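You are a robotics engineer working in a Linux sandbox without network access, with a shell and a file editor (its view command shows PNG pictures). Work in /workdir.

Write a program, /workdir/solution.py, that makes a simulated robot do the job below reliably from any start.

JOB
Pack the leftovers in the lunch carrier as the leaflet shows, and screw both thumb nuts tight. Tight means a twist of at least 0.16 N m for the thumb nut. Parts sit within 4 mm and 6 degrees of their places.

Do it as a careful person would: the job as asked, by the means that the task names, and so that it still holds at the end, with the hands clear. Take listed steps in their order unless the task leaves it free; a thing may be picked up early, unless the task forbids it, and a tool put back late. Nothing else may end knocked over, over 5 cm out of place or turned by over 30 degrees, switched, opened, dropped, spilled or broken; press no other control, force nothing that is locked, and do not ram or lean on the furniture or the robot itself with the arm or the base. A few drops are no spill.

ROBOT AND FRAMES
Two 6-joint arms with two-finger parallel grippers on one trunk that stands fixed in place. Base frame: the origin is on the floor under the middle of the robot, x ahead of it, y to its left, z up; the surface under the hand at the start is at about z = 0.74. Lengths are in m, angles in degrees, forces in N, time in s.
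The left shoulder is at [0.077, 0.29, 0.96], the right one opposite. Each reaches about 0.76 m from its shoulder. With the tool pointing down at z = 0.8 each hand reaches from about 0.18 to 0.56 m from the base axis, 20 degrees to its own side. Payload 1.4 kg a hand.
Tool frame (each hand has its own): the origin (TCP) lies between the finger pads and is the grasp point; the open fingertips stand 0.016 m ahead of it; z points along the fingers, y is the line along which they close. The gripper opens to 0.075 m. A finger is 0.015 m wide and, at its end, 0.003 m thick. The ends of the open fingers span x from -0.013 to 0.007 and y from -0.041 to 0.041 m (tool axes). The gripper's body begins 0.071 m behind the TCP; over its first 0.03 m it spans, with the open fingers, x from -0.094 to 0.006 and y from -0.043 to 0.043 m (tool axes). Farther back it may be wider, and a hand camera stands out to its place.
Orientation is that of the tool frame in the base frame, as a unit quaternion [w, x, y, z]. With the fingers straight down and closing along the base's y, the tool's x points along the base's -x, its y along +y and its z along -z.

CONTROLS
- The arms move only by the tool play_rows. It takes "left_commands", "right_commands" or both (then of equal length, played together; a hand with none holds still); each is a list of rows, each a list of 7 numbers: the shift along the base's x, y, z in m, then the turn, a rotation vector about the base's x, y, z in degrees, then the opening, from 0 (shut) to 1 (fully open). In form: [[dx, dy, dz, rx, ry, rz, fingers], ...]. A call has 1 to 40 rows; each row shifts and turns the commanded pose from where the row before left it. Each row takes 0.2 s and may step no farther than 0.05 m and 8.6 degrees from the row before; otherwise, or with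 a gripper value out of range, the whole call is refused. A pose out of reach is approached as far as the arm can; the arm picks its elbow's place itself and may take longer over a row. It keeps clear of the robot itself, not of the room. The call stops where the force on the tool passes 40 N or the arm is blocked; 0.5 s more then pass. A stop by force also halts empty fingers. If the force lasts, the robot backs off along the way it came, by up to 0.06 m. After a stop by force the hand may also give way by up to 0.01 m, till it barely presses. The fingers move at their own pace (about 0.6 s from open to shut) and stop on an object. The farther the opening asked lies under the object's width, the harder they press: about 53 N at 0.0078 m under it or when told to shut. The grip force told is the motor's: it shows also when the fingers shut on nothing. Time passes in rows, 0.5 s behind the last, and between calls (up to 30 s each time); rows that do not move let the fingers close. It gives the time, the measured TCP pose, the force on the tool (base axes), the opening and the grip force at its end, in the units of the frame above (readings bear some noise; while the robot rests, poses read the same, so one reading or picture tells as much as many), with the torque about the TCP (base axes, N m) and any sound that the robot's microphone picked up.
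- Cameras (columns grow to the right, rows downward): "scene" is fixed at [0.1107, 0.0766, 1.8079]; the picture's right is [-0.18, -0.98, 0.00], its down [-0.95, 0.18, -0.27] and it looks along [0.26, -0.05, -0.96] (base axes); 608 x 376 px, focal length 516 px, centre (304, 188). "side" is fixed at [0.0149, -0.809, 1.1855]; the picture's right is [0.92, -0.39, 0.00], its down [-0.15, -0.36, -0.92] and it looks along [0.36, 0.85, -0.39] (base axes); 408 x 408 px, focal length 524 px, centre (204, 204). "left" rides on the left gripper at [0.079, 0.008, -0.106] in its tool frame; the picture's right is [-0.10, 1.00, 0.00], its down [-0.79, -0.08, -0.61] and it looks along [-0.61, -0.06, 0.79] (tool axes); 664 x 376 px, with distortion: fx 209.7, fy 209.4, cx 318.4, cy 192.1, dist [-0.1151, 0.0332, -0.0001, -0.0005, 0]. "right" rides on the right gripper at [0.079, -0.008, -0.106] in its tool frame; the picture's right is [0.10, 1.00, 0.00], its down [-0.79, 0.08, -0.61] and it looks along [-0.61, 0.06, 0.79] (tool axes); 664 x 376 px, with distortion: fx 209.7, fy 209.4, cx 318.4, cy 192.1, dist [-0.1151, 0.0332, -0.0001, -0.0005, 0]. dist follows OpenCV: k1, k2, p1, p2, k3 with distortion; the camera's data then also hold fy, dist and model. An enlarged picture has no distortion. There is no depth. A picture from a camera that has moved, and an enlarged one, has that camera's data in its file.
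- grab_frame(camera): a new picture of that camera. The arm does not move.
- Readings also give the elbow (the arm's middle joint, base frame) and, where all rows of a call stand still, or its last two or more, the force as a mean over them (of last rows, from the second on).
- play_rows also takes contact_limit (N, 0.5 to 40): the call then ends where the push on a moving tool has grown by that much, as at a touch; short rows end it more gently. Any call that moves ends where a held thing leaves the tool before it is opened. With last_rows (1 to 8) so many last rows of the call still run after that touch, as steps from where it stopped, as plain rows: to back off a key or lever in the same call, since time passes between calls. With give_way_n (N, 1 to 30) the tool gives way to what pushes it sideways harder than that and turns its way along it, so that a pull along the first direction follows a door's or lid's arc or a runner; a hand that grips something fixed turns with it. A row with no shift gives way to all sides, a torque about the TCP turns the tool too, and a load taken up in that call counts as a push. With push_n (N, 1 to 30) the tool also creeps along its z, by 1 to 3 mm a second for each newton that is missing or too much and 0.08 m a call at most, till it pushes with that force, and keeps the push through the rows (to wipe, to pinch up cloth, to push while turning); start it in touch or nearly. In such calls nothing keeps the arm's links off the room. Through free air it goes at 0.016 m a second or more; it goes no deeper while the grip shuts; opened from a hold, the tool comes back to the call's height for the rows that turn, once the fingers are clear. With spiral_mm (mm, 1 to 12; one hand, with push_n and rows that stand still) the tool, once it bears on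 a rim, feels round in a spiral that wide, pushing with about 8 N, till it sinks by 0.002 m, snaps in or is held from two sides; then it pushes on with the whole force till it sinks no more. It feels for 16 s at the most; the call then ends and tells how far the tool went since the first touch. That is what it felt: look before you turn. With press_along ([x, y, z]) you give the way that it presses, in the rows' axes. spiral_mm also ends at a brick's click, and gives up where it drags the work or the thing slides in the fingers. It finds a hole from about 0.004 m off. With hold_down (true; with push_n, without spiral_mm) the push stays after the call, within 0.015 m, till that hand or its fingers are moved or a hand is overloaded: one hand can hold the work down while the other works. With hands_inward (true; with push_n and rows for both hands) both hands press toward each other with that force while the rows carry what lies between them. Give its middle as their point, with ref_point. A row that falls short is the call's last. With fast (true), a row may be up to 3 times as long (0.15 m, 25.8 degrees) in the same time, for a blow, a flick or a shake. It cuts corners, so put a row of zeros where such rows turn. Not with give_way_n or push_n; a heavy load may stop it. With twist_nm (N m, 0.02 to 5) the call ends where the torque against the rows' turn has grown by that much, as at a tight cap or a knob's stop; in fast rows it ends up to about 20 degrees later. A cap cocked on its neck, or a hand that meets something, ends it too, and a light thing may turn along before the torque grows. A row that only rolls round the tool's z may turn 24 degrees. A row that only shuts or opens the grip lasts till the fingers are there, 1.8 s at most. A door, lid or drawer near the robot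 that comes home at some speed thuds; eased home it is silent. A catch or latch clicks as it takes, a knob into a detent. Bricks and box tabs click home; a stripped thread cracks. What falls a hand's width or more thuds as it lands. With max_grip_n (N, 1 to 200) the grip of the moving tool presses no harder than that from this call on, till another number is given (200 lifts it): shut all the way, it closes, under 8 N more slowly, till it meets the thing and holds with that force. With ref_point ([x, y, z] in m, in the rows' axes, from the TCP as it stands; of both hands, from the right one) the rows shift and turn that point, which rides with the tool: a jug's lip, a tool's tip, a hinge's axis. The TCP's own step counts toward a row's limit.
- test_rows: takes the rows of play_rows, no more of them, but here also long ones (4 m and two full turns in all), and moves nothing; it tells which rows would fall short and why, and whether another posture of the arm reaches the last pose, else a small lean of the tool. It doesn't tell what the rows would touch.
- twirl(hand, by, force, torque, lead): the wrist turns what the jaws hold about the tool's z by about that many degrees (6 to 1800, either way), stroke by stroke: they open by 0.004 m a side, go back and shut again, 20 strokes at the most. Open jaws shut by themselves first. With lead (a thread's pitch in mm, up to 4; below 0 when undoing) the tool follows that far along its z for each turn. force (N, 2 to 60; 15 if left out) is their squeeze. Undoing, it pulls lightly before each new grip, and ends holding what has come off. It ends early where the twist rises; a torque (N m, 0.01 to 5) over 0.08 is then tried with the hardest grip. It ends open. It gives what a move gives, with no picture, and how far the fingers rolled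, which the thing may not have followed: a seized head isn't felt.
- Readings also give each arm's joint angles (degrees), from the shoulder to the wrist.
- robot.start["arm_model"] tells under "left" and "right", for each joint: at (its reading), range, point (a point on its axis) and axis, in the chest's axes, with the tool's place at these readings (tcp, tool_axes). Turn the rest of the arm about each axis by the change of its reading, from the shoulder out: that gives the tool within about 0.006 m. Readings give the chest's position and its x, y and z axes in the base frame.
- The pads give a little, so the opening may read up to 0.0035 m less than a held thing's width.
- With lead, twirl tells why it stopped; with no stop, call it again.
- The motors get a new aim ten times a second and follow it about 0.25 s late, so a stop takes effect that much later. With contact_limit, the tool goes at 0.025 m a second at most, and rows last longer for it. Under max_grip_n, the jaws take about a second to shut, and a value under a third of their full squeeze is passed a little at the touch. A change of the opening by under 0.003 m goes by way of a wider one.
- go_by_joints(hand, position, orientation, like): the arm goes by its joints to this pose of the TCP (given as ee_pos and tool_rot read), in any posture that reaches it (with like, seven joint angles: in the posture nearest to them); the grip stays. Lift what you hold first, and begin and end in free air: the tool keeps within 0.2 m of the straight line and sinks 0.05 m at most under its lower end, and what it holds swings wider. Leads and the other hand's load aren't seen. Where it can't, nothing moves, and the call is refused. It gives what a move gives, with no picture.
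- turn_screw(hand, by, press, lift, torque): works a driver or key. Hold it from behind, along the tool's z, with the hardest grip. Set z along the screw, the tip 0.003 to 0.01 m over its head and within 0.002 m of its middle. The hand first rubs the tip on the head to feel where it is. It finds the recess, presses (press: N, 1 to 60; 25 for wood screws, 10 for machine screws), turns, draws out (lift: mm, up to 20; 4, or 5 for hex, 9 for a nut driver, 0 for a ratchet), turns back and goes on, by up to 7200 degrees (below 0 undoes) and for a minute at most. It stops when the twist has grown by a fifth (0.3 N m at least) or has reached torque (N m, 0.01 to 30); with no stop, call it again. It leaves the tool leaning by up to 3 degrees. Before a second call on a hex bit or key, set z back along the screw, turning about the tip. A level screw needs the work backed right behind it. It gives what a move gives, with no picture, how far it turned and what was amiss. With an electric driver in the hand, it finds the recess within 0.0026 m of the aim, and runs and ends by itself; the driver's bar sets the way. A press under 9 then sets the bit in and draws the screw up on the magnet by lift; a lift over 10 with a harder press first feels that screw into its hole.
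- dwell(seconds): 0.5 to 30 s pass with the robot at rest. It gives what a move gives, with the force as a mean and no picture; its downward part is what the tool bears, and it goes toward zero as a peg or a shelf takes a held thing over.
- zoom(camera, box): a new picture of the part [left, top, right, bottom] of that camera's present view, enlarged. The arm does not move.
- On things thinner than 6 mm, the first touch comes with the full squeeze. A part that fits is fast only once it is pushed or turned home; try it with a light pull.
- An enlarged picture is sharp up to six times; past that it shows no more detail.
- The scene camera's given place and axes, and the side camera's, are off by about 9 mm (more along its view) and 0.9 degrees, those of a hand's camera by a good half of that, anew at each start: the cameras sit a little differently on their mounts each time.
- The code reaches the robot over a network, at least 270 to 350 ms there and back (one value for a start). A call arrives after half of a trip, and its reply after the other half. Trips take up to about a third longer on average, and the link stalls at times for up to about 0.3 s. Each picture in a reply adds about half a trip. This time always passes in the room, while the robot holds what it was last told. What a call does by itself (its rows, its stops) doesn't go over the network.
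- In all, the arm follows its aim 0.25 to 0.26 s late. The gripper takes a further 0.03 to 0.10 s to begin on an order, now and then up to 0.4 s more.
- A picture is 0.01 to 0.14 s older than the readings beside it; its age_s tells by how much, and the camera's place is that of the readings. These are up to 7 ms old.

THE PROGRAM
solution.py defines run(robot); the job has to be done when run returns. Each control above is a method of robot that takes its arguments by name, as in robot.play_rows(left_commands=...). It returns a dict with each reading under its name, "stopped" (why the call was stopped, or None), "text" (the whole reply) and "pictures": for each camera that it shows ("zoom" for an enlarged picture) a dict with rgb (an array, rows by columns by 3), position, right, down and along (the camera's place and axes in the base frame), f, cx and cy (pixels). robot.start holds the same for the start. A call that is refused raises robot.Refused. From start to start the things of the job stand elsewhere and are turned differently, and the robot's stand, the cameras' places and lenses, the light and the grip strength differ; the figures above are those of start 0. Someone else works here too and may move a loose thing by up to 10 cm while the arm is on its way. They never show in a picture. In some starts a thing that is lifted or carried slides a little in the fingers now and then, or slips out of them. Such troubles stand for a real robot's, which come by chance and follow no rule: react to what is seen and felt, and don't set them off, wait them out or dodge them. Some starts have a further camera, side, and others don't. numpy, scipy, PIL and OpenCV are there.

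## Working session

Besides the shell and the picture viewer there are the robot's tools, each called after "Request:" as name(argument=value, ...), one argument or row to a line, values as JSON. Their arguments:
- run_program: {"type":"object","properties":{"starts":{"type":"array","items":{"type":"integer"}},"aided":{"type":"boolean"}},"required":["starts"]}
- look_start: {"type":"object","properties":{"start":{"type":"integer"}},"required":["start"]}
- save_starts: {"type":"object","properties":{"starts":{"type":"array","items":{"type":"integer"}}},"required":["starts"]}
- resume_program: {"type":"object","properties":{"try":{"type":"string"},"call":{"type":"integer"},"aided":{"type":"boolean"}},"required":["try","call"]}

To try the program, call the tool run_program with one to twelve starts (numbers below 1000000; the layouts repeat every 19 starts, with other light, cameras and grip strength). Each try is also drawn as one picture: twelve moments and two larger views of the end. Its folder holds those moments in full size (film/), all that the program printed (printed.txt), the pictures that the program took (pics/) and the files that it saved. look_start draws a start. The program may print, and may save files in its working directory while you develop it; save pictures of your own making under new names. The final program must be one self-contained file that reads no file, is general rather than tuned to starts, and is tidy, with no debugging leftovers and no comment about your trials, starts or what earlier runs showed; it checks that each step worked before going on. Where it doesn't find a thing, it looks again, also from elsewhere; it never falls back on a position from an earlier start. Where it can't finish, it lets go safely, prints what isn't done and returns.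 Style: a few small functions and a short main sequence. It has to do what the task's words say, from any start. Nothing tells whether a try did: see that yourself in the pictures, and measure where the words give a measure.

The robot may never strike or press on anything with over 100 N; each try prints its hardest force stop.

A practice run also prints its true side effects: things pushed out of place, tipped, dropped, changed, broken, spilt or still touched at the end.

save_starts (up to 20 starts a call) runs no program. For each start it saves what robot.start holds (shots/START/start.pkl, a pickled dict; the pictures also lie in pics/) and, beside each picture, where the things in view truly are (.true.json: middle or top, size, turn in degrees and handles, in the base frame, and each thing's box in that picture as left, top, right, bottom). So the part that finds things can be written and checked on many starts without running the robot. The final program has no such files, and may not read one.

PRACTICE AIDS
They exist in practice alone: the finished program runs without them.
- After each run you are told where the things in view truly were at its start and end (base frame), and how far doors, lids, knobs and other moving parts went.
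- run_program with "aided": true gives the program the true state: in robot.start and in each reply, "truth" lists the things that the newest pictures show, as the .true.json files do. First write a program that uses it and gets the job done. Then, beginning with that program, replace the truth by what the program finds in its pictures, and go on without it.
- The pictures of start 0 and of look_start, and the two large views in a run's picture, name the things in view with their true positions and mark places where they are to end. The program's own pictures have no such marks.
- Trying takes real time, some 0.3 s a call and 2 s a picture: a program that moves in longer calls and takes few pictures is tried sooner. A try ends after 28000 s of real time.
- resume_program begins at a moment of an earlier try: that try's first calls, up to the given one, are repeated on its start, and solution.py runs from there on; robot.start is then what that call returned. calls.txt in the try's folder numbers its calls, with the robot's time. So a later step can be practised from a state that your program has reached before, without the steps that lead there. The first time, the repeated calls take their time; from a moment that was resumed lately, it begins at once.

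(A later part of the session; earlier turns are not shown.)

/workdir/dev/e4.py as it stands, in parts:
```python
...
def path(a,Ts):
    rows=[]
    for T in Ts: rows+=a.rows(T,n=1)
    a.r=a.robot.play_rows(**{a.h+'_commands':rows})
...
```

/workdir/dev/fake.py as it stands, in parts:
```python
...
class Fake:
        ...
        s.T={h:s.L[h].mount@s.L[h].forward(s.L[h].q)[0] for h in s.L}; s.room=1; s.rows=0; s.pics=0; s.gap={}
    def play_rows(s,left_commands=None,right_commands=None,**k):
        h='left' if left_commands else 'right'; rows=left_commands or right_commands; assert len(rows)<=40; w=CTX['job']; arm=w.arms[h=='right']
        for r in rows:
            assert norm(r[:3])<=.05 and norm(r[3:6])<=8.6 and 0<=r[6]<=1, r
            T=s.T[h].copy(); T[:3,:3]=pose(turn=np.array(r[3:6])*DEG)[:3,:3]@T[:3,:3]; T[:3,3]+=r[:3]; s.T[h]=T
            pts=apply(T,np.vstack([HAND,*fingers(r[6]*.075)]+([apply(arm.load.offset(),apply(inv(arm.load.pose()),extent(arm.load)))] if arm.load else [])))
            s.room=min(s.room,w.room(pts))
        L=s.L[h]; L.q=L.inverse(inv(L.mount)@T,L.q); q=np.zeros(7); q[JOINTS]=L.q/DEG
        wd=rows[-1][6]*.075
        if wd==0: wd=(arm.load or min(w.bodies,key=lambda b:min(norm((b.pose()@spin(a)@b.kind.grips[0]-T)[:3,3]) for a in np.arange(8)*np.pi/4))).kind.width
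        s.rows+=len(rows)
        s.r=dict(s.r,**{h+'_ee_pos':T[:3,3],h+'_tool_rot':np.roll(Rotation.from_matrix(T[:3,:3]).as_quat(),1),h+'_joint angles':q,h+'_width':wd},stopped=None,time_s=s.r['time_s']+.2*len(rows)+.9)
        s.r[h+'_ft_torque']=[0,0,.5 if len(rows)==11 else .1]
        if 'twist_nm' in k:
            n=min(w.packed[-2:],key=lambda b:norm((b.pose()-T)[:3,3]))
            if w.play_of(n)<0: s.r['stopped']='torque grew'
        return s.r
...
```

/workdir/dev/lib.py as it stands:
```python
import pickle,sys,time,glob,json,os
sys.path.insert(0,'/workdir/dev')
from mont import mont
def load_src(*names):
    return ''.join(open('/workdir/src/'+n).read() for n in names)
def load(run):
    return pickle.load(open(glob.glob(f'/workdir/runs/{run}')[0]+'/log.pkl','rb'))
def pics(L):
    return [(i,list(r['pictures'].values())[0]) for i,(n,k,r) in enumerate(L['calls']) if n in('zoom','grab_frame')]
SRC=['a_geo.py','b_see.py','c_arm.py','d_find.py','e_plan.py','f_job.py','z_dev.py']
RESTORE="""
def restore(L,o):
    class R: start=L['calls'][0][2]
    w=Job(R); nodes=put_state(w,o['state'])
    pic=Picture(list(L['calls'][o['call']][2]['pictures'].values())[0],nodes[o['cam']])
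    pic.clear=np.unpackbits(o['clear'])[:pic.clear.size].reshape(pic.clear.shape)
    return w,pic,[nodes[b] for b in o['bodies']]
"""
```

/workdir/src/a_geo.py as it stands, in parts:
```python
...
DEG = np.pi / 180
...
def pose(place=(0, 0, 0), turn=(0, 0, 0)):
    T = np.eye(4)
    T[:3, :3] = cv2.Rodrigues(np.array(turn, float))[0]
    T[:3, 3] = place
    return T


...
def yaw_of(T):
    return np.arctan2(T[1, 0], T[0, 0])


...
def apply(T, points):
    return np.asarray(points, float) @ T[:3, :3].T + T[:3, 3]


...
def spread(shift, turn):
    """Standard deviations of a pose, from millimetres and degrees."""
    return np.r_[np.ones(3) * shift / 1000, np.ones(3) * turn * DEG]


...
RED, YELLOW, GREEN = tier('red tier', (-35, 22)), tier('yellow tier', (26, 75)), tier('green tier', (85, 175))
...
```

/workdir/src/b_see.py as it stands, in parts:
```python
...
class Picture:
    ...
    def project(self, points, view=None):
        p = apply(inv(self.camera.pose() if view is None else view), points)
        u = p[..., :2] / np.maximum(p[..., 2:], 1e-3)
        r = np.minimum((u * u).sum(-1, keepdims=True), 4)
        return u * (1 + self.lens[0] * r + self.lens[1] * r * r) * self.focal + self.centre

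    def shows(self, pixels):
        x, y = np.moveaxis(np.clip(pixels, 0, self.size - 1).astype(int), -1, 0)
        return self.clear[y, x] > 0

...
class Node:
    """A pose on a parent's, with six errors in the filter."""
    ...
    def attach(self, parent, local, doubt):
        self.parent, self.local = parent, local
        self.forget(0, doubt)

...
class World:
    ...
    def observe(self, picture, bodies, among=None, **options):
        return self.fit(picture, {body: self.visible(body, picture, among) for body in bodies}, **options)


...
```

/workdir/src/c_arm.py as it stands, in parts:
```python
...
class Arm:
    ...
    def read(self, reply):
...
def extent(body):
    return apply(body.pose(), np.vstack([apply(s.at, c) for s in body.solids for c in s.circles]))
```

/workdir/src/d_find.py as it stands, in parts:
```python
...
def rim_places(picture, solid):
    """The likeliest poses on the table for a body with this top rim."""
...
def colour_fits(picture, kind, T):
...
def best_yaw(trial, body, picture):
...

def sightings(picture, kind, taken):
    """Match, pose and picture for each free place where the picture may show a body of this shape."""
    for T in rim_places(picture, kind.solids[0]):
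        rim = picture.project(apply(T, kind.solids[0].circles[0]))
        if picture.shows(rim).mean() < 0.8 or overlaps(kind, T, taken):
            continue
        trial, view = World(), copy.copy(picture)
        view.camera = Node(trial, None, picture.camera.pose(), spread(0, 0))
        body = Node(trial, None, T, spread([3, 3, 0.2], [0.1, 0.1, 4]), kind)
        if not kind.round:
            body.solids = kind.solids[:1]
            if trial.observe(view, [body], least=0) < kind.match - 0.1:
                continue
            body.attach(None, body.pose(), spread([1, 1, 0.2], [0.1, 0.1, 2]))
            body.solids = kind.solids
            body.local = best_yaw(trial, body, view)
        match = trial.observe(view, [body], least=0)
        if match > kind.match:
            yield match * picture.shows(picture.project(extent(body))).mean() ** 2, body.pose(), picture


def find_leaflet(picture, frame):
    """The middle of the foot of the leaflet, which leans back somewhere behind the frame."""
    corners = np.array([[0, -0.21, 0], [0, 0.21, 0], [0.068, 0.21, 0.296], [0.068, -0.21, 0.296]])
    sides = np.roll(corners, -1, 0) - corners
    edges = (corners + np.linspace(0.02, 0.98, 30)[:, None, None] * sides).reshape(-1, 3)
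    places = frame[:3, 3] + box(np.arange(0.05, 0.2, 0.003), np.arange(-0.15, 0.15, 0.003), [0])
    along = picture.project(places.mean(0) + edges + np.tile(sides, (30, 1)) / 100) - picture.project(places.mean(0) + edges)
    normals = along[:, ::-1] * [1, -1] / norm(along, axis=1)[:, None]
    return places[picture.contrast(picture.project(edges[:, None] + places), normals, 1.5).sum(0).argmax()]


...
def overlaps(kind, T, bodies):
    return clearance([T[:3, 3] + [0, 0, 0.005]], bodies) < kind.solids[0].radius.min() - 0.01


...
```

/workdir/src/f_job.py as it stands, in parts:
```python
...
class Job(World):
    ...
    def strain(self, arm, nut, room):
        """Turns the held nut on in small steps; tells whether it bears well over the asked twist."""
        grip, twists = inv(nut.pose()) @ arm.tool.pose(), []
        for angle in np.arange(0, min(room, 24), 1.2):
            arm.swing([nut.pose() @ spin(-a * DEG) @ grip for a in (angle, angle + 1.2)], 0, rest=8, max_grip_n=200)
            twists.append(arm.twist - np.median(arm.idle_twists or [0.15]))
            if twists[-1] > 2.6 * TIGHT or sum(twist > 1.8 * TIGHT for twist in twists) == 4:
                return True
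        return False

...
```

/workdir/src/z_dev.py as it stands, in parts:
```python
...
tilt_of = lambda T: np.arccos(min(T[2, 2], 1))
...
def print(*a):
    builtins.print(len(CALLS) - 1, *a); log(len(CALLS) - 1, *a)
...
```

```bash
cd /workdir; cat src/z_dev.py; cat src/z_resume.py; cat src/build.sh; cat dev/ov.py
```

```text
import pickle, time, builtins
tilt_of = lambda T: np.arccos(min(T[2, 2], 1))
def log(*a):
    with open('notes.txt', 'a') as f: builtins.print(*a, file=f)
def print(*a):
    builtins.print(len(CALLS) - 1, *a); log(len(CALLS) - 1, *a)
CALLS = []; OBS = []; CTX = {}; POINTS = {}
class Recorder:
    def __init__(s, robot):
        s._r = robot; s.start = s.last = robot.start; s.Refused = robot.Refused; s.truth = robot.start.get('truth'); s.t = 0
        CALLS.append(('start', {}, robot.start))
    def __getattr__(s, name):
        def call(**kw):
            r = getattr(s._r, name)(**kw)
            CALLS.append((name, kw, r)); s.truth = r.get('truth'); s.t = r.get('time_s', s.t); s.last = r if 'time_s' in r else s.last
            odd = [(k, v) for k, v in r.items() if 'reach' in k or 'heard' in k or 'short' in k]
            if odd or (r.get('stopped') and 'torque grew' not in r['stopped']): log('  !', len(CALLS) - 1, name, r.get('stopped'), odd)
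            return r
        return call
def dev_dump():
    pickle.dump(dict(calls=CALLS, obs=OBS, points=POINTS), open('log.pkl', 'wb'))
NAME={'frame':'carrier frame','red tier':'fried rice tier','yellow tier':'chicken tier','green tier':'broccoli tier','lid':'inner lid','cover':'carrier cover','nut':'thumb nut'}
def nodes_of(w):
    nodes = {}
    for a in w.arms:
        nodes.update({a.hand + '.base': a.links.parent, a.hand + '.tool': a.tool, a.hand + '.cam': a.camera})
    nodes['scene'] = w.scene
    nodes.update({i: b for i, b in enumerate(w.bodies)})
    return nodes
def state_of(w):
    nodes = nodes_of(w); name = {id(n): k for k, n in nodes.items()}
    return name, dict(x=w.x.copy(), P=w.P.astype(np.float64).copy(), q=[a.links.q.copy() for a in w.arms], width=[a.width for a in w.arms],
                local={k: (n.local.copy(), name.get(id(n.parent))) for k, n in nodes.items()},
                arms=[dict(command=a.command.copy(), bias=a.bias.copy(), opening=a.opening, idle_twists=list(a.idle_twists)) for a in w.arms],
                loads=[name.get(id(a.load)) for a in w.arms], packed=[name[id(b)] for b in w.packed], homes={name[id(b)]: T for b, T in w.homes.items()}, seats={name[id(b)]: T for b, T in w.seats.items()}, leaflet=w.leaflet, table=w.table)
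def put_state(w, st):
    nodes = nodes_of(w)
    for i, a in enumerate(w.arms):
        a.links.q = st['q'][i]; a.width = st['width'][i]
        if 'arms' in st: a.__dict__.update(st['arms'][i]); a.load = nodes.get(st['loads'][i])
    for k, (loc, par) in st['local'].items():
        nodes[k].local = loc
        if isinstance(k, int): nodes[k].parent = nodes.get(par)
    w.x = st['x'].copy(); w.P = st['P'].copy()
    if 'arms' in st: w.packed = [nodes[k] for k in st['packed']]; w.leaflet = st['leaflet']; w.table = st['table']
    for key in ('homes', 'seats'): setattr(w, key, {nodes[k]: T for k, T in st.get(key, {}).items()})
    return nodes
def checkpoint(w, name):
    POINTS[len(CALLS) - 1] = state_of(w)[1]; log('##', len(CALLS) - 1, name)
_fit = World.fit
def fit_logged(w, picture, outlines, *a, **k):
    if not hasattr(w, 'arms') or not CALLS: return _fit(w, picture, outlines, *a, **k)
    name, st = state_of(w); ok = sum(map(len, outlines.values())) >= 15
    before = w.linearise(picture, outlines)[0] if ok else np.zeros((0, 2))
    m = _fit(w, picture, outlines, *a, **k)
    after = w.linearise(picture, outlines)[0] if ok else before
    call = max(i for i, c in enumerate(CALLS) if c[0] in ('zoom', 'grab_frame') and list(c[2]['pictures'].values())[0]['rgb'] is picture.rgb)
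    if outlines: OBS.append(dict(call=call, state=st, bodies=[name[id(b)] for b in outlines], kinds=[b.kind and b.kind.name for b in outlines], cam=name[id(picture.camera)], match=m, before=before, after=after, x=w.x.copy(), clear=np.packbits(picture.clear), k=k))
    CTX.setdefault('m', []).append(m)
    return m
World.fit = fit_logged
def true_of(r, body):
    tr = [t for t in r.truth or [] if t['name'] == NAME[body.kind.name]]
    return min(tr, key=lambda t: norm(body.pose()[:3, 3] - t['centre'])) if tr else None
def note(tag, arm, body, goal=None, error=None):
    r = arm.robot; s = '%3d %4.0fs %-9s' % (len(CALLS) - 1, r.t, tag)
    if goal is not None: error = inv(goal) @ arm.tool.pose()
    if error is not None: s += ' err %5.1f %5.1f %5.1f r %4.1f %4.1f %4.1f' % (*error[:3, 3] * 1000, *turn_of(error) / DEG)
    if CTX.get('m'): s += ' m ' + ' '.join('%d' % (100 * m) for m in CTX.pop('m')[-3:])
    t = true_of(r, body); f = true_of(r, arm.world.frame); T = body.pose()
    if t:
        s += ' | z %.3f t %s' % (t['foot_top_z'][0], t['tilt'])
        s += ' xy %s' % (np.round((np.array(t['centre']) - f['centre'])[:2] * 1000).astype(int) if f and body.kind is not FRAME else t['centre'][:2]) + ' y %d' % t['yaw']
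    log(s, 'est %.4f t %.1f' % (T[2, 3], tilt_of(T) / DEG), 'w %.1f' % (arm.width * 1000))
def tell(tag, arm, nut):
    r = arm.robot; T = arm.tool.pose(); w = arm.world; s = ''
    t, f, c = true_of(r, nut), true_of(r, w.frame), true_of(r, w.bodies[3])
    if t and f and c: s = '| %.3f %d fr %s %d cov %d' % (t['foot_top_z'][0], t['yaw'], f['centre'][:2], f['yaw'], c['tilt'])
    log(len(CALLS) - 1, tag, '%4.1f %4.1f %4.1f' % tuple((apply(T, [-0.001, 0, 0.009]) - apply(nut.pose(), [0, 0, 0.013])) * 1000), 'hd %.1f w %.1f Tz %.2f' % (np.arctan2(-T[0, 1], T[1, 1]) / DEG, arm.width * 1000, arm.twist), s, 'STOP' * bool(r.last['stopped']))

def resumed(robot, run, call):
    """dev: rebuilds the job as it was at a checkpoint of an earlier try"""
    L = pickle.load(open(f'/workdir/runs/{run}/log.pkl', 'rb'))
    now = robot.start; robot.start = L['calls'][0][2]; w = Job(robot); robot.start = now
    CALLS[0] = L['calls'][0]
    put_state(w, L['points'][call])
    return w
def short(r, hand):
    keys = [k for k in r if k not in ('text', 'truth', 'pictures', 'time_s', 'stopped') and not k.startswith(('left', 'right', 'chest'))]
    return ' '.join('%s=%s' % (k, r[k]) for k in keys)
#!/bin/bash
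# dev build; ./build.sh final gives the plain program
cd /workdir/src; core="a_geo.py b_see.py c_arm.py d_find.py e_plan.py f_job.py g_main.py"
if [ "$1" = final ]; then ./mk.sh $core; else ./mk.sh $core z_dev.py z_wrap.py "$@"; fi
from lib import *
import cv2,numpy as np
# usage: ov.py run cols scale call...
L=load(sys.argv[1]); cols=int(sys.argv[2]); k=float(sys.argv[3]); ims=[]
for c in map(int,sys.argv[4:]):
    c=max(i for i,_ in pics(L) if i<=c)
    p=list(L['calls'][c][2]['pictures'].values())[0]; O=[o for o in L['obs'] if o['call']==c]
    im=p['rgb'][:,:,::-1].copy()
    if O:
        cl=np.unpackbits(O[-1]['clear'])[:im.shape[0]*im.shape[1]].reshape(im.shape[:2]); im[cl==0]=(im[cl==0]*[1,1,1]+[25,0,0]).clip(0,255)
    im=cv2.resize(im,None,fx=k,fy=k,interpolation=cv2.INTER_CUBIC)
    for o in O:
        if 'b' in os.environ.get('SHOW',''):
            for u in o['before'][::2]: cv2.circle(im,tuple(np.round(((u+.5)*k-.5)*16).astype(int)),10,(0,255,255),-1,cv2.LINE_AA,4)
        for u in o['after']: cv2.circle(im,tuple(np.round(((u+.5)*k-.5)*16).astype(int)),12,(255,0,255),-1,cv2.LINE_AA,4)
    cv2.putText(im,'%d '%c+' '.join('%s %.2f'%((o['kinds'][0] or 'fing')[:3],o['match']) for o in O),(4,16),0,.55,(255,255,255),1,cv2.LINE_AA); ims.append(im)
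mont(ims,cols,'/workdir/tmp/a.png')
```

```bash
cd /workdir/dev; cat > t40.py <<'E'
from lib import *
import numpy as np
L=load(sys.argv[1])
for i in range(int(sys.argv[2]),int(sys.argv[3])):
    n,k,r=L['calls'][i]
    h=sys.argv[4] if len(sys.argv)>4 else 'left'
    rows=k.get(h+'_commands')
    print(i,n,r.get('time_s'),r.get(h+'_ee_pos'),r.get(h+'_width'),len(rows) if rows else '',r.get('stopped'))
    if len(sys.argv)>5:
        for t in r.get('truth') or []:
            if any(s in t['name'] for s in sys.argv[5:]): print('     ',t['name'],t['centre'],t['tilt'],t['yaw'],t['foot_top_z'])
E
python t40.py 025_start68 144 154 left chicken broccoli; python ov.py 025_start68 2 0.9 146 151 152 182
```

```text
144 play_rows 389.0 [0.4876, 0.2146, 0.7858] 0.0046 2 None
      chicken tier [0.532, 0.214, 0.763] 1 -89.0 [0.74, 0.785]
      broccoli tier [0.409, 0.225, 0.762] 0 -93.0 [0.74, 0.784]
145 play_rows 391.1 [0.4874, 0.215, 0.8078] 0.0046 6 None
      chicken tier [0.532, 0.214, 0.783] 1 -90.0 [0.761, 0.805]
      broccoli tier [0.409, 0.225, 0.762] 0 -93.0 [0.74, 0.784]
146 zoom None None None  None
      chicken tier [0.532, 0.214, 0.783] 1 -90.0 [0.761, 0.805]
      broccoli tier [0.409, 0.225, 0.762] 0 -93.0 [0.74, 0.784]
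147 play_rows 394.1 [0.4942, 0.2149, 0.9725] 0.0002 7 None
      chicken tier [0.436, 0.203, 0.805] 0 -96.0 [0.784, 0.827]
      broccoli tier [0.407, 0.225, 0.762] 0 -93.0 [0.74, 0.784]
148 play_rows 395.1 [0.4943, 0.2145, 0.9726] 0.0002 10 stopped in row 1 (left hand): the held thing left the tool; the commanded pose is now the measured one
      chicken tier [0.436, 0.203, 0.805] 0 -96.0 [0.784, 0.827]
      broccoli tier [0.407, 0.225, 0.762] 0 -93.0 [0.74, 0.784]
149 play_rows 396.6 [0.4945, 0.2142, 0.9725] 0.0181 2 None
      chicken tier [0.436, 0.203, 0.805] 0 -96.0 [0.784, 0.827]
      broccoli tier [0.407, 0.225, 0.762] 0 -93.0 [0.74, 0.784]
150 play_rows 403.1 [0.153, 0.5364, 0.9759] 0.0181 28 None
      chicken tier [0.436, 0.203, 0.805] 0 -96.0 [0.784, 0.827]
      broccoli tier [0.407, 0.225, 0.762] 0 -93.0 [0.74, 0.784]
151 zoom None None None  None
      chicken tier [0.436, 0.203, 0.805] 0 -96.0 [0.784, 0.827]
      broccoli tier [0.407, 0.225, 0.762] 0 -93.0 [0.74, 0.784]
152 zoom None None None  None
      chicken tier [0.436, 0.203, 0.805] 0 -96.0 [0.784, 0.827]
      broccoli tier [0.407, 0.225, 0.762] 0 -93.0 [0.74, 0.784]
153 zoom None None None  None
      chicken tier [0.436, 0.203, 0.805] 0 -96.0 [0.784, 0.827]
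      broccoli tier [0.407, 0.225, 0.762] 0 -93.0 [0.74, 0.784]
```

View /workdir/tmp/a.png

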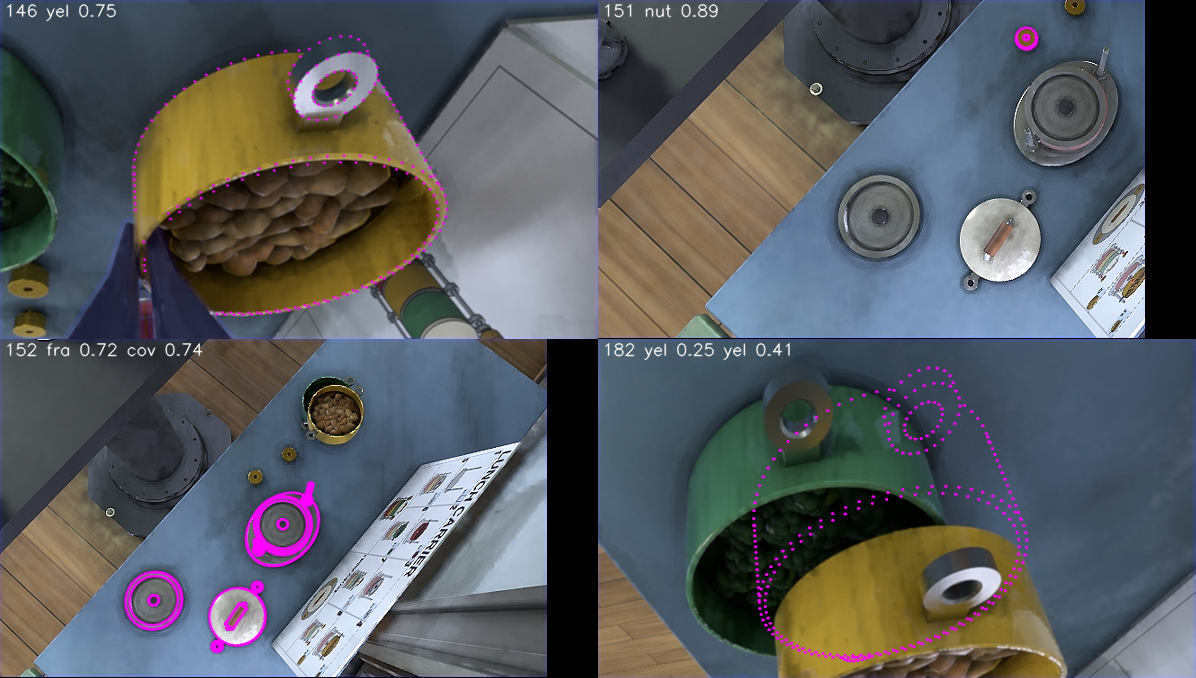

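```bash
cd /workdir; grep -l -E "slipped|left the tool" runs/0[12]*/notes.txt | wc -l; for f in runs/02[0-5]*/notes.txt; do grep -E "Trouble.*(slipped|left the tool)" $f | sed "s|^|$(dirname $f | cut -d/ -f2) |" | cut -c1-110; done; ls runs | grep -c "^02[0-5]"
```

```text
12
023_start20 454 Trouble: the left arm was stopped: stopped in row 14 (left hand): the held thing left the tool
023_start22 65 Trouble: the red tier slipped
023_start28 96 Trouble: the lid slipped
023_start29 175 Trouble: the cover slipped
023_start36 143 Trouble: the right arm was stopped: stopped in row 1 (right hand): the held thing left the too
024_start44 120 Trouble: the yellow tier slipped
024_start50 167 Trouble: the left arm was stopped: stopped in row 7 (left hand): the held thing left the tool;
025_start66 66 Trouble: the red tier slipped
025_start68 148 Trouble: the left arm was stopped: stopped in row 1 (left hand): the held thing left the tool;
37
```

```bash
cd /workdir/dev; cat > t41.py <<'E'
from lib import *
import numpy as np, re
for f in sorted(glob.glob('/workdir/runs/0[12]*/notes.txt')):
    run=f.split('/')[-2]
    ev=[int(l.split()[0]) for l in open(f) if re.search(r'Trouble.*(slipped|left the tool)',l) and l.split()[0].isdigit()]
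    if not ev or not os.path.exists(f.replace('notes.txt','log.pkl')): continue
    L=load(run); C=L['calls']
    for e in ev:
        # last grip
        g=max(i for i in range(e) if C[i][0]=='play_rows' and 'max_grip_n' in C[i][1])
        h='left' if 'left_commands' in C[g][1] else 'right'
        p=np.array(C[g][2][h+'_ee_pos'])
        if not C[g][2].get('truth'): continue
        t0=min(C[g][2]['truth'],key=lambda t:np.linalg.norm(np.array(t['centre'])-p))
        print(run,e,h,t0['name'])
        for i in range(g,min(e+3,len(C))):
            n,k,r=C[i]
            if n!='play_rows': continue
            ts=[t for t in r.get('truth') or [] if t['name']==t0['name']]
            t=min(ts,key=lambda t:np.linalg.norm(np.array(t['centre'])-t0['centre'])) if ts else None
            print('   ',i,r['time_s'],r[h+'_ee_pos'],r[h+'_width'],t and (t['centre'],t['tilt'],t['yaw']))
E
python t41.py
```

```text
015_start3 30 right inner lid
    27 107.9 [0.3826, -0.0342, 0.7609] 0.0165 ([0.386, -0.035, 0.747], 0, -93.0)
    28 109.8 [0.3811, -0.0363, 0.7816] 0.0165 ([0.384, -0.037, 0.767], 1, -93.0)
    30 113.1 [0.3831, -0.0359, 0.9353] 0.0003 ([0.387, -0.039, 0.747], 0, -98.0)
    31 114.6 [0.3829, -0.0357, 0.9354] 0.018 ([0.387, -0.039, 0.747], 0, -98.0)
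    32 116.1 [0.3838, -0.0365, 0.975] 0.018 ([0.387, -0.039, 0.747], 0, -98.0)
015_start3 115 right inner lid
    112 337.2 [0.3804, -0.2424, 0.7597] 0.0164 ([0.384, -0.244, 0.747], 0, -98.0)
    113 339.1 [0.3793, -0.2422, 0.7858] 0.0001 ([0.38, -0.246, 0.747], 0, -94.0)
    115 341.1 [0.3793, -0.2425, 0.7868] 0.0001 ([0.38, -0.246, 0.747], 0, -94.0)
    116 342.6 [0.3793, -0.2426, 0.7868] 0.0178 ([0.38, -0.246, 0.747], 0, -94.0)
    117 344.8 [0.3783, -0.2403, 0.9623] 0.0178 ([0.38, -0.246, 0.747], 0, -94.0)
015_start9 292 right thumb nut
    289 747.8 [0.3477, -0.0131, 0.7586] 0.0233 ([0.355, -0.013, 0.748], 1, 8.0)
    290 749.7 [0.3446, -0.0173, 0.7807] 0.0233 ([0.351, -0.018, 0.77], 2, 8.0)
    292 752.5 [0.3455, -0.019, 0.9467] 0.0 ([0.349, -0.013, 0.748], 0, 13.0)
    293 753.9 [0.3457, -0.0192, 0.9467] 0.0181 ([0.349, -0.013, 0.748], 0, 13.0)
    294 755.2 [0.3433, -0.0214, 0.9621] 0.0181 ([0.349, -0.013, 0.748], 0, 13.0)
019_start16 28 left fried rice tier
    27 97.1 [0.3463, 0.4031, 0.7832] 0.0044 ([0.327, 0.363, 0.762], 0, 150.0)
    28 98.9 [0.3471, 0.4024, 0.8127] 0.0 ([0.326, 0.365, 0.762], 0, 147.0)
    29 100.4 [0.3473, 0.4024, 0.8129] 0.0184 ([0.326, 0.365, 0.762], 0, 147.0)
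    30 102.5 [0.3492, 0.4019, 0.9611] 0.0184 ([0.326, 0.365, 0.762], 0, 147.0)
023_start20 454 left thumb nut
    452 1409.1 [0.4767, 0.051, 0.9135] 0.0234 ([0.476, 0.052, 0.896], 0, -151.0)
    453 1413.0 [0.4571, 0.0524, 0.9093] 0.0382 ([0.476, 0.052, 0.896], 0, -151.0)
    454 1418.1 [0.4513, 0.0623, 0.9073] 0.0001 ([0.478, 0.053, 0.896], 0, -151.0)
    455 1419.6 [0.452, 0.0623, 0.9073] 0.018 ([0.478, 0.053, 0.896], 0, -151.0)
    456 1421.0 [0.4629, 0.0593, 0.9683] 0.018 ([0.478, 0.053, 0.896], 0, -151.0)
023_start22 65 left fried rice tier
    64 195.2 [0.5003, 0.4092, 0.7861] 0.0042 ([0.518, 0.449, 0.762], 1, -19.0)
    65 197.3 [0.5007, 0.4089, 0.8148] 0.0 ([0.516, 0.449, 0.762], 0, -18.0)
    66 199.2 [0.5048, 0.4102, 0.8178] 0.0177 ([0.516, 0.449, 0.762], 0, -18.0)
    67 201.3 [0.5038, 0.4088, 0.9649] 0.0177 ([0.516, 0.449, 0.762], 0, -18.0)
023_start28 96 left inner lid
    95 261.9 [0.373, -0.1361, 0.7642] 0.0162 ([0.376, -0.135, 0.747], 0, 92.0)
    96 263.8 [0.3722, -0.1333, 0.784] 0.0 ([0.373, -0.129, 0.747], 0, 92.0)
    97 265.1 [0.3721, -0.1338, 0.7848] 0.0179 ([0.373, -0.129, 0.747], 0, 92.0)
    98 267.4 [0.3674, -0.1234, 0.9747] 0.0179 ([0.373, -0.129, 0.747], 0, 92.0)
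023_start29 175 right carrier cover
    174 479.6 [0.4847, -0.1908, 0.7814] 0.0141 ([0.483, -0.188, 0.762], 0, -86.0)
    175 481.5 [0.4851, -0.1912, 0.8078] 0.0002 ([0.48, -0.189, 0.762], 0, -86.0)
    176 483.0 [0.4848, -0.1909, 0.8084] 0.0182 ([0.48, -0.189, 0.762], 0, -86.0)
    177 485.0 [0.4811, -0.1932, 0.9743] 0.0182 ([0.48, -0.189, 0.762], 0, -86.0)
023_start36 143 right inner lid
    140 375.8 [0.5453, -0.2829, 0.7653] 0.0165 ([0.548, -0.284, 0.747], 0, -77.0)
    141 377.6 [0.541, -0.2832, 0.7853] 0.018 ([0.542, -0.284, 0.751], 1, -77.0)
    143 379.4 [0.5416, -0.2828, 0.7861] 0.0 ([0.542, -0.284, 0.747], 0, -77.0)
    144 380.8 [0.5416, -0.283, 0.7861] 0.0182 ([0.542, -0.284, 0.747], 0, -77.0)
    145 383.0 [0.5397, -0.2831, 0.9631] 0.0182 ([0.542, -0.284, 0.747], 0, -77.0)
024_start44 120 left chicken tier
    119 336.6 [0.4846, 0.1902, 0.7882] 0.0044 ([0.528, 0.184, 0.762], 0, -94.0)
    120 338.6 [0.4866, 0.19, 0.816] 0.0085 ([0.527, 0.183, 0.763], 1, -92.0)
    121 340.1 [0.4907, 0.1891, 0.8195] 0.0262 ([0.528, 0.183, 0.762], 0, -92.0)
    122 341.9 [0.4915, 0.1898, 0.9705] 0.0262 ([0.528, 0.183, 0.762], 0, -92.0)
024_start50 167 left broccoli tier
    164 427.3 [0.4, 0.2633, 0.7876] 0.0043 ([0.353, 0.277, 0.763], 1, -98.0)
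    165 429.1 [0.3982, 0.263, 0.812] 0.0043 ([0.352, 0.277, 0.786], 2, -98.0)
    167 432.1 [0.3962, 0.2626, 0.9646] 0.0 ([0.411, 0.268, 0.762], 0, -95.0)
    168 433.6 [0.396, 0.2625, 0.9646] 0.0181 ([0.411, 0.268, 0.762], 0, -95.0)
    169 438.8 [0.1511, 0.5456, 0.9868] 0.0181 ([0.411, 0.268, 0.762], 0, -95.0)
025_start66 66 left fried rice tier
    65 186.1 [0.496, 0.3231, 0.7852] 0.0046 ([0.5, 0.367, 0.762], 0, 179.0)
    66 188.2 [0.5039, 0.3233, 0.8189] 0.0 ([0.497, 0.367, 0.762], 0, -178.0)
    67 189.6 [0.504, 0.3236, 0.819] 0.0184 ([0.497, 0.367, 0.762], 0, -178.0)
    68 191.7 [0.5069, 0.3226, 0.961] 0.0184 ([0.497, 0.367, 0.762], 0, -178.0)
025_start68 148 left chicken tier
    144 389.0 [0.4876, 0.2146, 0.7858] 0.0046 ([0.532, 0.214, 0.763], 1, -89.0)
    145 391.1 [0.4874, 0.215, 0.8078] 0.0046 ([0.532, 0.214, 0.783], 1, -90.0)
    147 394.1 [0.4942, 0.2149, 0.9725] 0.0002 ([0.436, 0.203, 0.805], 0, -96.0)
    148 395.1 [0.4943, 0.2145, 0.9726] 0.0002 ([0.436, 0.203, 0.805], 0, -96.0)
    149 396.6 [0.4945, 0.2142, 0.9725] 0.0181 ([0.436, 0.203, 0.805], 0, -96.0)
    150 403.1 [0.153, 0.5364, 0.9759] 0.0181 ([0.436, 0.203, 0.805], 0, -96.0)
```

```bash
cd /workdir/dev; cat resurvey.py; python t40.py 025_start68 286 300 left chicken | cut -c1-150; grep -n "zoom" ../runs/025_start68/calls.txt | awk '{print $1}' | cut -d: -f2 | tr '\n' ' ' | cut -c1-900
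```

```text
# offline: repeats the scene part of every logged survey and compares with the truth
from lib import *
exec(load_src(*SRC)); exec(RESTORE)
for run in sys.argv[1:]:
    L=load(run); C=L['calls']
    firsts=[i for i in range(len(C)-2) if all(C[i+k][0]=='zoom' and C[i+k][1].get('camera')=='scene' for k in range(3))][:4]
    for c in firsts:
        o=[o for o in L['obs'] if o['call']>=c and o['cam']=='scene'][0]
        w,_,_=restore(L,o)
        pics=[Picture(C[c+k][2]['pictures']['zoom'],w.scene) for k in range(3)]
        loose=[b for b in w.bodies if not b.parent]
        if len(w.carrier())>1 and w.find_carrier(pics): loose.remove(w.frame)
        missing=locate(w,pics,loose); truth=[t for k in range(3) for t in C[c+k][2]['truth']]
        errs=[round(1000*min(norm(b.pose()[:2,3]-t['centre'][:2]) for t in truth if t['name']==NAME[str(b)])) for b in w.bodies if b not in missing and not b.parent]
        print(run,c,'packed',len(w.carrier())-1,'missing',[str(b) for b in missing],errs)
286 play_rows 749.4 [0.3669, 0.2282, 0.8096] 0.022 12 None
      chicken tier [0.418, 0.216, 0.81] 33 -93.0 [0.748, 0.872]
287 play_rows 752.7 [0.3664, 0.2272, 0.8091] 0.022 12 None
      chicken tier [0.418, 0.218, 0.81] 34 -87.0 [0.748, 0.873]
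288 play_rows 756.0 [0.3661, 0.2281, 0.8092] 0.022 12 None
      chicken tier [0.418, 0.218, 0.81] 33 -87.0 [0.748, 0.872]
289 play_rows 759.2 [0.3613, 0.2287, 0.8058] 0.022 12 None
      chicken tier [0.41, 0.22, 0.813] 43 -86.0 [0.746, 0.881]
290 zoom None None None  None
      chicken tier [0.41, 0.22, 0.813] 43 -86.0 [0.746, 0.881]
291 play_rows 763.9 [0.3649, 0.2262, 0.7961] 0.0217 15 None
      chicken tier [0.402, 0.222, 0.818] 66 -93.0 [0.741, 0.894]
292 play_rows 765.4 [0.3645, 0.2278, 0.7898] 0.0001 2 None
      chicken tier [0.441, 0.206, 0.805] 0 -80.0 [0.784, 0.827]
293 play_rows 767.0 [0.3665, 0.227, 0.7912] 0.018 2 None
      chicken tier [0.434, 0.209, 0.805] 0 -79.0 [0.784, 0.827]
294 play_rows 769.3 [0.3575, 0.2294, 0.9593] 0.018 7 None
      chicken tier [0.431, 0.209, 0.805] 0 -78.0 [0.784, 0.827]
295 play_rows 776.2 [0.1449, 0.5284, 0.976] 0.018 30 None
      chicken tier [0.431, 0.209, 0.805] 0 -78.0 [0.784, 0.827]
296 zoom None None None  None
      chicken tier [0.431, 0.209, 0.805] 0 -78.0 [0.784, 0.827]
297 zoom None None None  None
      chicken tier [0.431, 0.209, 0.805] 0 -78.0 [0.784, 0.827]
298 zoom None None None  None
      chicken tier [0.431, 0.209, 0.805] 0 -78.0 [0.784, 0.827]
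299 play_rows 787.6 [0.3511, 0.2465, 0.9754] 0.018 15 None
      chicken tier [0.431, 0.209, 0.805] 0 -78.0 [0.784, 0.827]
3 4 5 7 10 14 17 23 26 30 34 38 42 45 49 53 57 61 63 67 73 75 80 82 84 86 90 94 96 100 106 108 113 118 120 124 126 130 132 136 140 142 146 151 152 153 155 158 161 164 168 171 174 177 182 185 186 187 189 192 195 198 202 205 208 211 216 219 220 221 223 226 229 232 236 239 242 245 250 253 254 255 257 260 263 266 270 273 276 279 285 290 296 297 298 300 303 306 309 313 316 319 322 327 330 331 332 334 337 340 343 347 350 353 356 364 
```

```bash
cd /workdir/src; mkdir -p old3; cp *.py old3/; python - <<'E'
s=open('d_find.py').read()
old=s[s.index('def sightings('):s.index('def find_leaflet(')]
new='''def examine(picture, kind, T, propped=None):
    """Match and pose of a body, from a guess that it stands at T, or that it is propped up and turned from there."""
    trial, view = World(), copy.copy(picture)
    view.camera = Node(trial, None, picture.camera.pose(), spread(0, 0))
    body = Node(trial, None, T, spread([3, 3, 0.2], [0.1, 0.1, 4]), kind)
    if propped is not None:
        top = apply(T, [0, 0, kind.solids[0].high])
        ray = view.camera.pose()[:3, 3] - top
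        sight = pose(top, np.cross([0, 0, 1], ray / norm(ray)))
        rim = Node(trial, None, pose(0.03 * ray / norm(ray)) @ sight @ propped, spread([2, 2, 15], [9, 9, 0]))
        body.attach(rim, inv(sight) @ T, spread(0, 0))
    if not kind.round:
        body.solids = kind.solids[:1]
        if trial.observe(view, [body], least=0) < kind.match - 0.1:
            return 0, T
        body.attach(None, body.pose(), spread([1, 1, 0.2], [0.1, 0.1, 2]) if propped is None else spread(1, 2))
        body.solids = kind.solids
        body.local = best_yaw(trial, body, view)
    return trial.observe(view, [body], least=0), body.pose()


def sightings(picture, kind, taken):
    """Match, pose and picture for each free place where the picture may show a body of this shape."""
    for T in rim_places(picture, kind.solids[0]):
        rim = picture.project(apply(T, kind.solids[0].circles[0]))
        if picture.shows(rim).mean() < 0.8 or overlaps(kind, T, taken):
            continue
        match, place = examine(picture, kind, T)
        if match > kind.match:
            yield match * picture.shows(picture.project(extent(body))).mean() ** 2, place, picture


'''
open('/workdir/tmp/d_new.py','w').write(s.replace(old,new))
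E
cd ../dev; cat > t42.py <<'E'
from lib import *
src=load_src(*SRC).replace(open('/workdir/src/d_find.py').read(),open('/workdir/tmp/d_new.py').read())
exec(src); exec(RESTORE)
PROPS=[pose()]+[pose(turn=0.45*np.array([np.cos(a),np.sin(a),0])) for a in np.arange(6)*np.pi/3]
L=load(sys.argv[1]); C=L['calls']
for c in map(int,sys.argv[2:]):
    o=[o for o in L['obs'] if o['call']>=c-2 and o['cam']=='scene'][0]
    w,_,_=restore(L,o)
    pic=Picture(C[c][2]['pictures']['zoom'],w.scene)
    print(c,[(t['name'],t['centre'],t['tilt'],t['yaw']) for t in C[c][2]['truth'] if 'tier' in t['name']])
    for T in rim_places(pic,YELLOW.solids[0]):
        t=time.time()
        f=lambda m,P:'%.2f %s t%.0f y%.0f'%(m,np.round(apply(P,[0,0,.022]),3),tilt_of(P)/DEG,yaw_of(P)/DEG)
        col=[k.name[0] for k in (RED,YELLOW,GREEN) if colour_fits(pic,k,T)]
        flat=examine(pic,YELLOW,T); t1=time.time()
        pr=sorted([examine(pic,YELLOW,T,p) for p in PROPS],key=lambda r:-r[0])
        print('  ',np.round(T[:2,3],3),col,f(*flat),'|',f(*pr[0]),'|',f(*pr[1]),'%.1f %.1fs'%(t1-t,time.time()-t1))
E
python t42.py 025_start68 5 152 153 297
```

```text
-1 5 [('fried rice tier', [0.456, 0.392, 0.762], 0, 13.0), ('chicken tier', [0.532, 0.215, 0.762], 0, -88.0), ('broccoli tier', [0.409, 0.225, 0.762], 0, -93.0)]
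-1    [0.517 0.204] ['y'] 0.86 [0.518 0.202 0.762] t0 y92 | 0.87 [0.518 0.203 0.757] t1 y92 | 0.79 [0.52  0.191 0.787] t9 y93 0.1 0.8s
-1    [0.443 0.376] ['r'] 0.80 [0.442 0.377 0.762] t0 y13 | 0.78 [0.444 0.369 0.774] t3 y13 | 0.73 [0.445 0.361 0.788] t8 y16 0.1 0.8s
-1    [0.393 0.211] ['g'] 0.78 [0.395 0.211 0.762] t0 y87 | 0.78 [0.398 0.208 0.768] t8 y88 | 0.72 [0.4   0.198 0.788] t10 y89 0.1 0.8s
-1    [ 0.379 -0.082] [] 0.60 [ 0.379 -0.082  0.762] t0 y75 | 0.67 [ 0.383 -0.084  0.782] t4 y163 | 0.65 [ 0.387 -0.088  0.798] t18 y166 0.1 0.8s
-1    [0.514 0.03 ] [] 0.39 [0.517 0.031 0.762] t0 y108 | 0.51 [0.518 0.027 0.799] t15 y167 | 0.46 [0.515 0.02  0.801] t20 y168 0.1 0.8s
-1    [ 0.267 -0.039] [] 0.42 [ 0.267 -0.041  0.762] t0 y155 | 0.50 [ 0.269 -0.048  0.79 ] t22 y154 | 0.48 [ 0.267 -0.042  0.777] t10 y53 0.1 0.7s
-1    [0.266 0.305] ['y'] 0.00 [0.266 0.305 0.762] t0 y0 | 0.00 [0.266 0.305 0.762] t0 y0 | 0.00 [0.266 0.305 0.762] t0 y0 0.0 0.3s
-1    [0.607 0.528] ['y'] 0.00 [0.607 0.528 0.762] t0 y0 | 0.36 [0.608 0.537 0.782] t32 y53 | 0.00 [0.607 0.528 0.762] t0 y0 0.0 0.4s
-1 152 [('fried rice tier', [0.49, -0.003, 0.772], 0, -93.0), ('chicken tier', [0.436, 0.203, 0.805], 0, -96.0), ('broccoli tier', [0.407, 0.225, 0.762], 0, -93.0)]
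-1    [0.43  0.216] ['y'] 0.69 [0.431 0.215 0.762] t0 y6 | 0.80 [0.436 0.202 0.801] t2 y84 | 0.77 [0.435 0.204 0.796] t5 y84 0.1 0.8s
-1    [ 0.41  -0.241] [] 0.59 [ 0.408 -0.243  0.762] t0 y101 | 0.58 [ 0.41  -0.241  0.782] t9 y99 | 0.58 [ 0.409 -0.238  0.788] t13 y-1 0.1 0.8s
-1    [ 0.53  -0.175] [] 0.76 [ 0.529 -0.173  0.762] t0 y95 | 0.72 [ 0.529 -0.169  0.787] t10 y95 | 0.70 [ 0.531 -0.165  0.791] t19 y96 0.1 0.8s
-1    [ 0.489 -0.006] [] 0.54 [0.489 0.001 0.762] t0 y85 | 0.57 [ 0.492 -0.009  0.795] t4 y86 | 0.57 [0.496 0.001 0.8  ] t40 y42 0.1 0.8s
-1    [ 0.493 -0.033] [] 0.46 [ 0.492 -0.033  0.762] t0 y177 | 0.59 [0.493 0.006 0.756] t41 y66 | 0.52 [ 0.496 -0.037  0.798] t6 y155 0.1 0.8s
-1    [ 0.239 -0.053] [] 0.36 [ 0.239 -0.053  0.762] t0 y119 | 0.37 [ 0.248 -0.058  0.79 ] t3 y118 | 0.35 [ 0.236 -0.057  0.788] t24 y157 0.1 0.8s
-1    [ 0.577 -0.085] [] 0.00 [ 0.577 -0.085  0.762] t0 y0 | 0.40 [ 0.582 -0.092  0.797] t19 y26 | 0.38 [ 0.576 -0.08   0.796] t22 y30 0.0 0.4s
-1    [ 0.669 -0.097] [] 0.38 [ 0.67  -0.093  0.762] t0 y156 | 0.42 [ 0.666 -0.104  0.799] t24 y152 | 0.39 [ 0.669 -0.087  0.791] t26 y155 0.1 0.6s
-1 153 [('fried rice tier', [0.49, -0.003, 0.772], 0, -93.0), ('chicken tier', [0.436, 0.203, 0.805], 0, -96.0), ('broccoli tier', [0.407, 0.225, 0.762], 0, -93.0)]
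-1    [0.43  0.216] ['y'] 0.74 [0.43  0.215 0.762] t0 y82 | 0.81 [0.436 0.202 0.8  ] t2 y84 | 0.80 [0.434 0.204 0.795] t3 y84 0.1 0.8s
-1    [ 0.489 -0.005] [] 0.51 [ 0.497 -0.003  0.762] t0 y94 | 0.57 [0.495 0.004 0.79 ] t28 y143 | 0.55 [ 0.49  -0.022  0.784] t26 y14 0.1 0.8s
-1    [0.495 0.01 ] [] 0.51 [0.496 0.011 0.762] t0 y87 | 0.59 [0.499 0.001 0.801] t5 y86 | 0.57 [0.496 0.006 0.798] t13 y150 0.1 0.8s
-1    [0.637 0.543] ['y'] 0.00 [0.637 0.543 0.762] t0 y0 | 0.00 [0.637 0.543 0.762] t0 y0 | 0.00 [0.637 0.543 0.762] t0 y0 0.0 0.3s
-1    [ 0.28  -0.034] [] 0.37 [ 0.28  -0.035  0.762] t0 y115 | 0.43 [ 0.282 -0.037  0.781] t8 y114 | 0.42 [ 0.28  -0.04   0.792] t23 y151 0.1 0.8s
-1    [0.56  0.084] [] 0.00 [0.56  0.084 0.762] t0 y0 | 0.00 [0.56  0.084 0.762] t0 y0 | 0.00 [0.56  0.084 0.762] t0 y0 0.0 0.3s
-1    [0.281 0.291] ['y'] 0.00 [0.281 0.291 0.762] t0 y0 | 0.00 [0.281 0.291 0.762] t0 y0 | 0.00 [0.281 0.291 0.762] t0 y0 0.0 0.3s
-1    [0.372 0.139] [] 0.00 [0.372 0.139 0.762] t0 y0 | 0.00 [0.372 0.139 0.762] t0 y0 | 0.00 [0.372 0.139 0.762] t0 y0 0.0 0.3s
-1 297 [('fried rice tier', [0.49, -0.003, 0.772], 0, -93.0), ('chicken tier', [0.431, 0.209, 0.805], 0, -78.0), ('broccoli tier', [0.391, 0.223, 0.762], 0, -92.0)]
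-1    [0.422 0.222] ['y'] 0.74 [0.422 0.221 0.762] t0 y101 | 0.79 [0.427 0.21  0.794] t4 y101 | 0.79 [0.427 0.209 0.798] t2 y101 0.1 0.8s
-1    [ 0.406 -0.24 ] [] 0.59 [ 0.404 -0.243  0.762] t0 y99 | 0.57 [ 0.406 -0.243  0.791] t20 y-2 | 0.56 [ 0.405 -0.238  0.791] t16 y-0 0.1 0.8s
-1    [ 0.527 -0.175] [] 0.79 [ 0.525 -0.174  0.762] t0 y95 | 0.71 [ 0.526 -0.173  0.79 ] t8 y96 | 0.71 [ 0.527 -0.174  0.785] t4 y96 0.1 0.8s
-1    [ 0.486 -0.006] [] 0.58 [ 0.496 -0.004  0.762] t0 y95 | 0.62 [ 0.487 -0.024  0.789] t32 y90 | 0.61 [ 0.484 -0.021  0.792] t32 y91 0.1 0.9s
-1    [ 0.489 -0.033] [] 0.49 [ 0.49  -0.034  0.762] t0 y145 | 0.61 [ 0.494 -0.003  0.759] t29 y59 | 0.60 [ 0.495 -0.031  0.841] t35 y107 0.1 0.9s
-1    [0.393 0.22 ] ['g'] 0.58 [0.392 0.22  0.762] t0 y86 | 0.58 [0.417 0.229 0.753] t17 y95 | 0.58 [0.394 0.207 0.791] t15 y89 0.1 0.9s
-1    [ 0.235 -0.058] [] 0.29 [ 0.236 -0.057  0.762] t0 y135 | 0.37 [ 0.234 -0.053  0.79 ] t27 y162 | 0.36 [ 0.232 -0.06   0.788] t24 y158 0.1 0.6s
-1    [ 0.573 -0.086] [] 0.00 [ 0.573 -0.086  0.762] t0 y0 | 0.41 [ 0.573 -0.082  0.798] t22 y29 | 0.39 [ 0.578 -0.093  0.795] t19 y24 0.0 0.4s
```

```bash
cd /workdir; awk '{n=($1=="##"||$1=="!")?$2:$1} n+0>=335 && n+0<=410' runs/025_start66/notes.txt | cut -c1-260; cd dev; python t40.py 025_start66 352 392 left | cut -c1-330
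```

```text
338  924s align     err  -0.2   0.9  -1.3 r  0.1  0.2 -0.1 m 68 77 70 | z 0.909 t 1 xy [ -5 -60] y 95 est 0.9088 t 0.3 w 23.2
340  928s lower     err  -0.6   0.4   3.8 r -0.6 -0.5 -0.0 m 76 67 | z 0.899 t 2 xy [ -4 -60] y 95 est 0.8989 t 0.8 w 23.2
343  934s align     err   1.3   0.4  -0.5 r  0.1 -0.1  0.2 m 78 68 | z 0.910 t 1 xy [ -5 -58] y 95 est 0.9096 t 0.1 w 23.2
345  939s lower     err  -0.6  -0.2   0.3 r -0.5 -0.2 -0.2 m 79 65 | z 0.896 t 2 xy [ -3 -60] y 95 est 0.8954 t 0.6 w 23.2
349  946s released  err  -0.0  -0.1  -1.3 r  0.6  0.9 -0.2 m 83 68 | z 0.895 t 0 xy [ -4 -60] y 95 est 0.8938 t 1.0 w 38.1
## 349 pack nut 
358  989s at grip   err  -7.2   9.5 -12.9 r -2.5 -0.3  1.1 m 85 84 | z 0.740 t 0 xy [-91  56] y 176 est 0.7400 t 0.0 w 37.7
359 Trouble: the fingers missed the nut
372 1038s at grip   err  -4.8   5.1 -13.1 r -1.6 -0.2  0.7 m 88 84 84 | z 0.740 t 0 xy [-91  55] y 176 est 0.7400 t 0.0 w 38.1
373 Trouble: the fingers missed the nut
  ! 388 play_rows stopped in row 7 (left hand): the arm was blocked (forearm on something outside); the commanded pose is now the measured one []
388 Trouble: the left arm was stopped: stopped in row 7 (left hand): the arm was blocked (forearm on something outside); the commanded pose is now the measured one
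400 1134s at grip   err  -0.7  -0.8  -1.1 r -0.2 -0.1  0.0 m 88 84 84 | z 0.740 t 0 xy [-92  55] y 176 est 0.7400 t 0.0 w 37.9
403 1137s lifted    err   0.6   0.8  -1.2 r -1.3  0.7 -0.1 m 83 | z 0.760 t 1 xy [-96  58] y 175 est 0.7617 t 1.8 w 23.2
410 1159s align     err   2.6   0.1   1.8 r  0.3 -0.2  0.6 m 81 69 | z 0.920 t 2 xy [ 3 59] y 36 est 0.9200 t 0.4 w 23.2
352 play_rows 972.5 [0.3876, 0.0617, 0.9691] 0.0377 34 None
353 play_rows 976.7 [0.3833, 0.0605, 0.8069] 0.0377 17 None
354 play_rows 980.1 [0.386, 0.0588, 0.8119] 0.0377 12 None
355 zoom None None None  None
356 play_rows 984.0 [0.3862, 0.0573, 0.7857] 0.0377 12 None
357 zoom None None None  None
358 play_rows 988.8 [0.3929, 0.0494, 0.7766] 0.0377 16 None
359 play_rows 990.2 [0.3933, 0.0498, 0.7766] 0.0001 2 None
360 play_rows 991.7 [0.3934, 0.0498, 0.7766] 0.0181 2 None
361 play_rows 994.0 [0.3932, 0.051, 0.9637] 0.0181 7 None
362 play_rows 1001.7 [0.1519, 0.5308, 0.9771] 0.0181 34 None
363 zoom None None None  None
364 zoom None None None  None
365 zoom None None None  None
366 play_rows 1021.6 [0.3856, 0.061, 0.9725] 0.0381 34 None
367 play_rows 1025.9 [0.3842, 0.058, 0.8113] 0.0381 17 None
368 zoom None None None  None
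369 play_rows 1029.8 [0.3872, 0.0565, 0.785] 0.0381 12 None
370 play_rows 1033.1 [0.3844, 0.0569, 0.7843] 0.0381 12 None
371 zoom None None None  None
372 play_rows 1037.6 [0.3905, 0.0545, 0.7758] 0.0381 15 None
373 play_rows 1039.1 [0.3904, 0.0542, 0.7759] 0.0 2 None
374 play_rows 1040.6 [0.3905, 0.0544, 0.7759] 0.0179 2 None
375 play_rows 1042.9 [0.3884, 0.0579, 0.9659] 0.0179 7 None
376 play_rows 1050.5 [0.1514, 0.5313, 0.9794] 0.0179 34 None
377 zoom None None None  None
378 zoom None None None  None
379 zoom None None None  None
380 play_rows 1069.3 [0.3876, 0.0625, 0.9768] 0.0379 34 None
381 play_rows 1073.9 [0.387, 0.0589, 0.8124] 0.0379 18 None
382 zoom None None None  None
383 play_rows 1077.8 [0.3878, 0.057, 0.7881] 0.0379 12 None
384 play_rows 1081.0 [0.3846, 0.0582, 0.7855] 0.0379 12 None
385 play_rows 1084.3 [0.3863, 0.0604, 0.7856] 0.0379 12 None
386 play_rows 1087.7 [0.3877, 0.0581, 0.7846] 0.0379 12 None
387 zoom None None None  None
388 play_rows 1090.4 [0.3877, 0.0569, 0.7659] 0.0379 15 stopped in row 7 (left hand): the arm was blocked (forearm on something outside); the commanded pose is now the measured one
389 play_rows 1092.7 [0.3891, 0.0565, 0.9626] 0.0379 7 None
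390 play_rows 1100.4 [0.1531, 0.5271, 0.9778] 0.0379 34 None
391 zoom None None None  None
```

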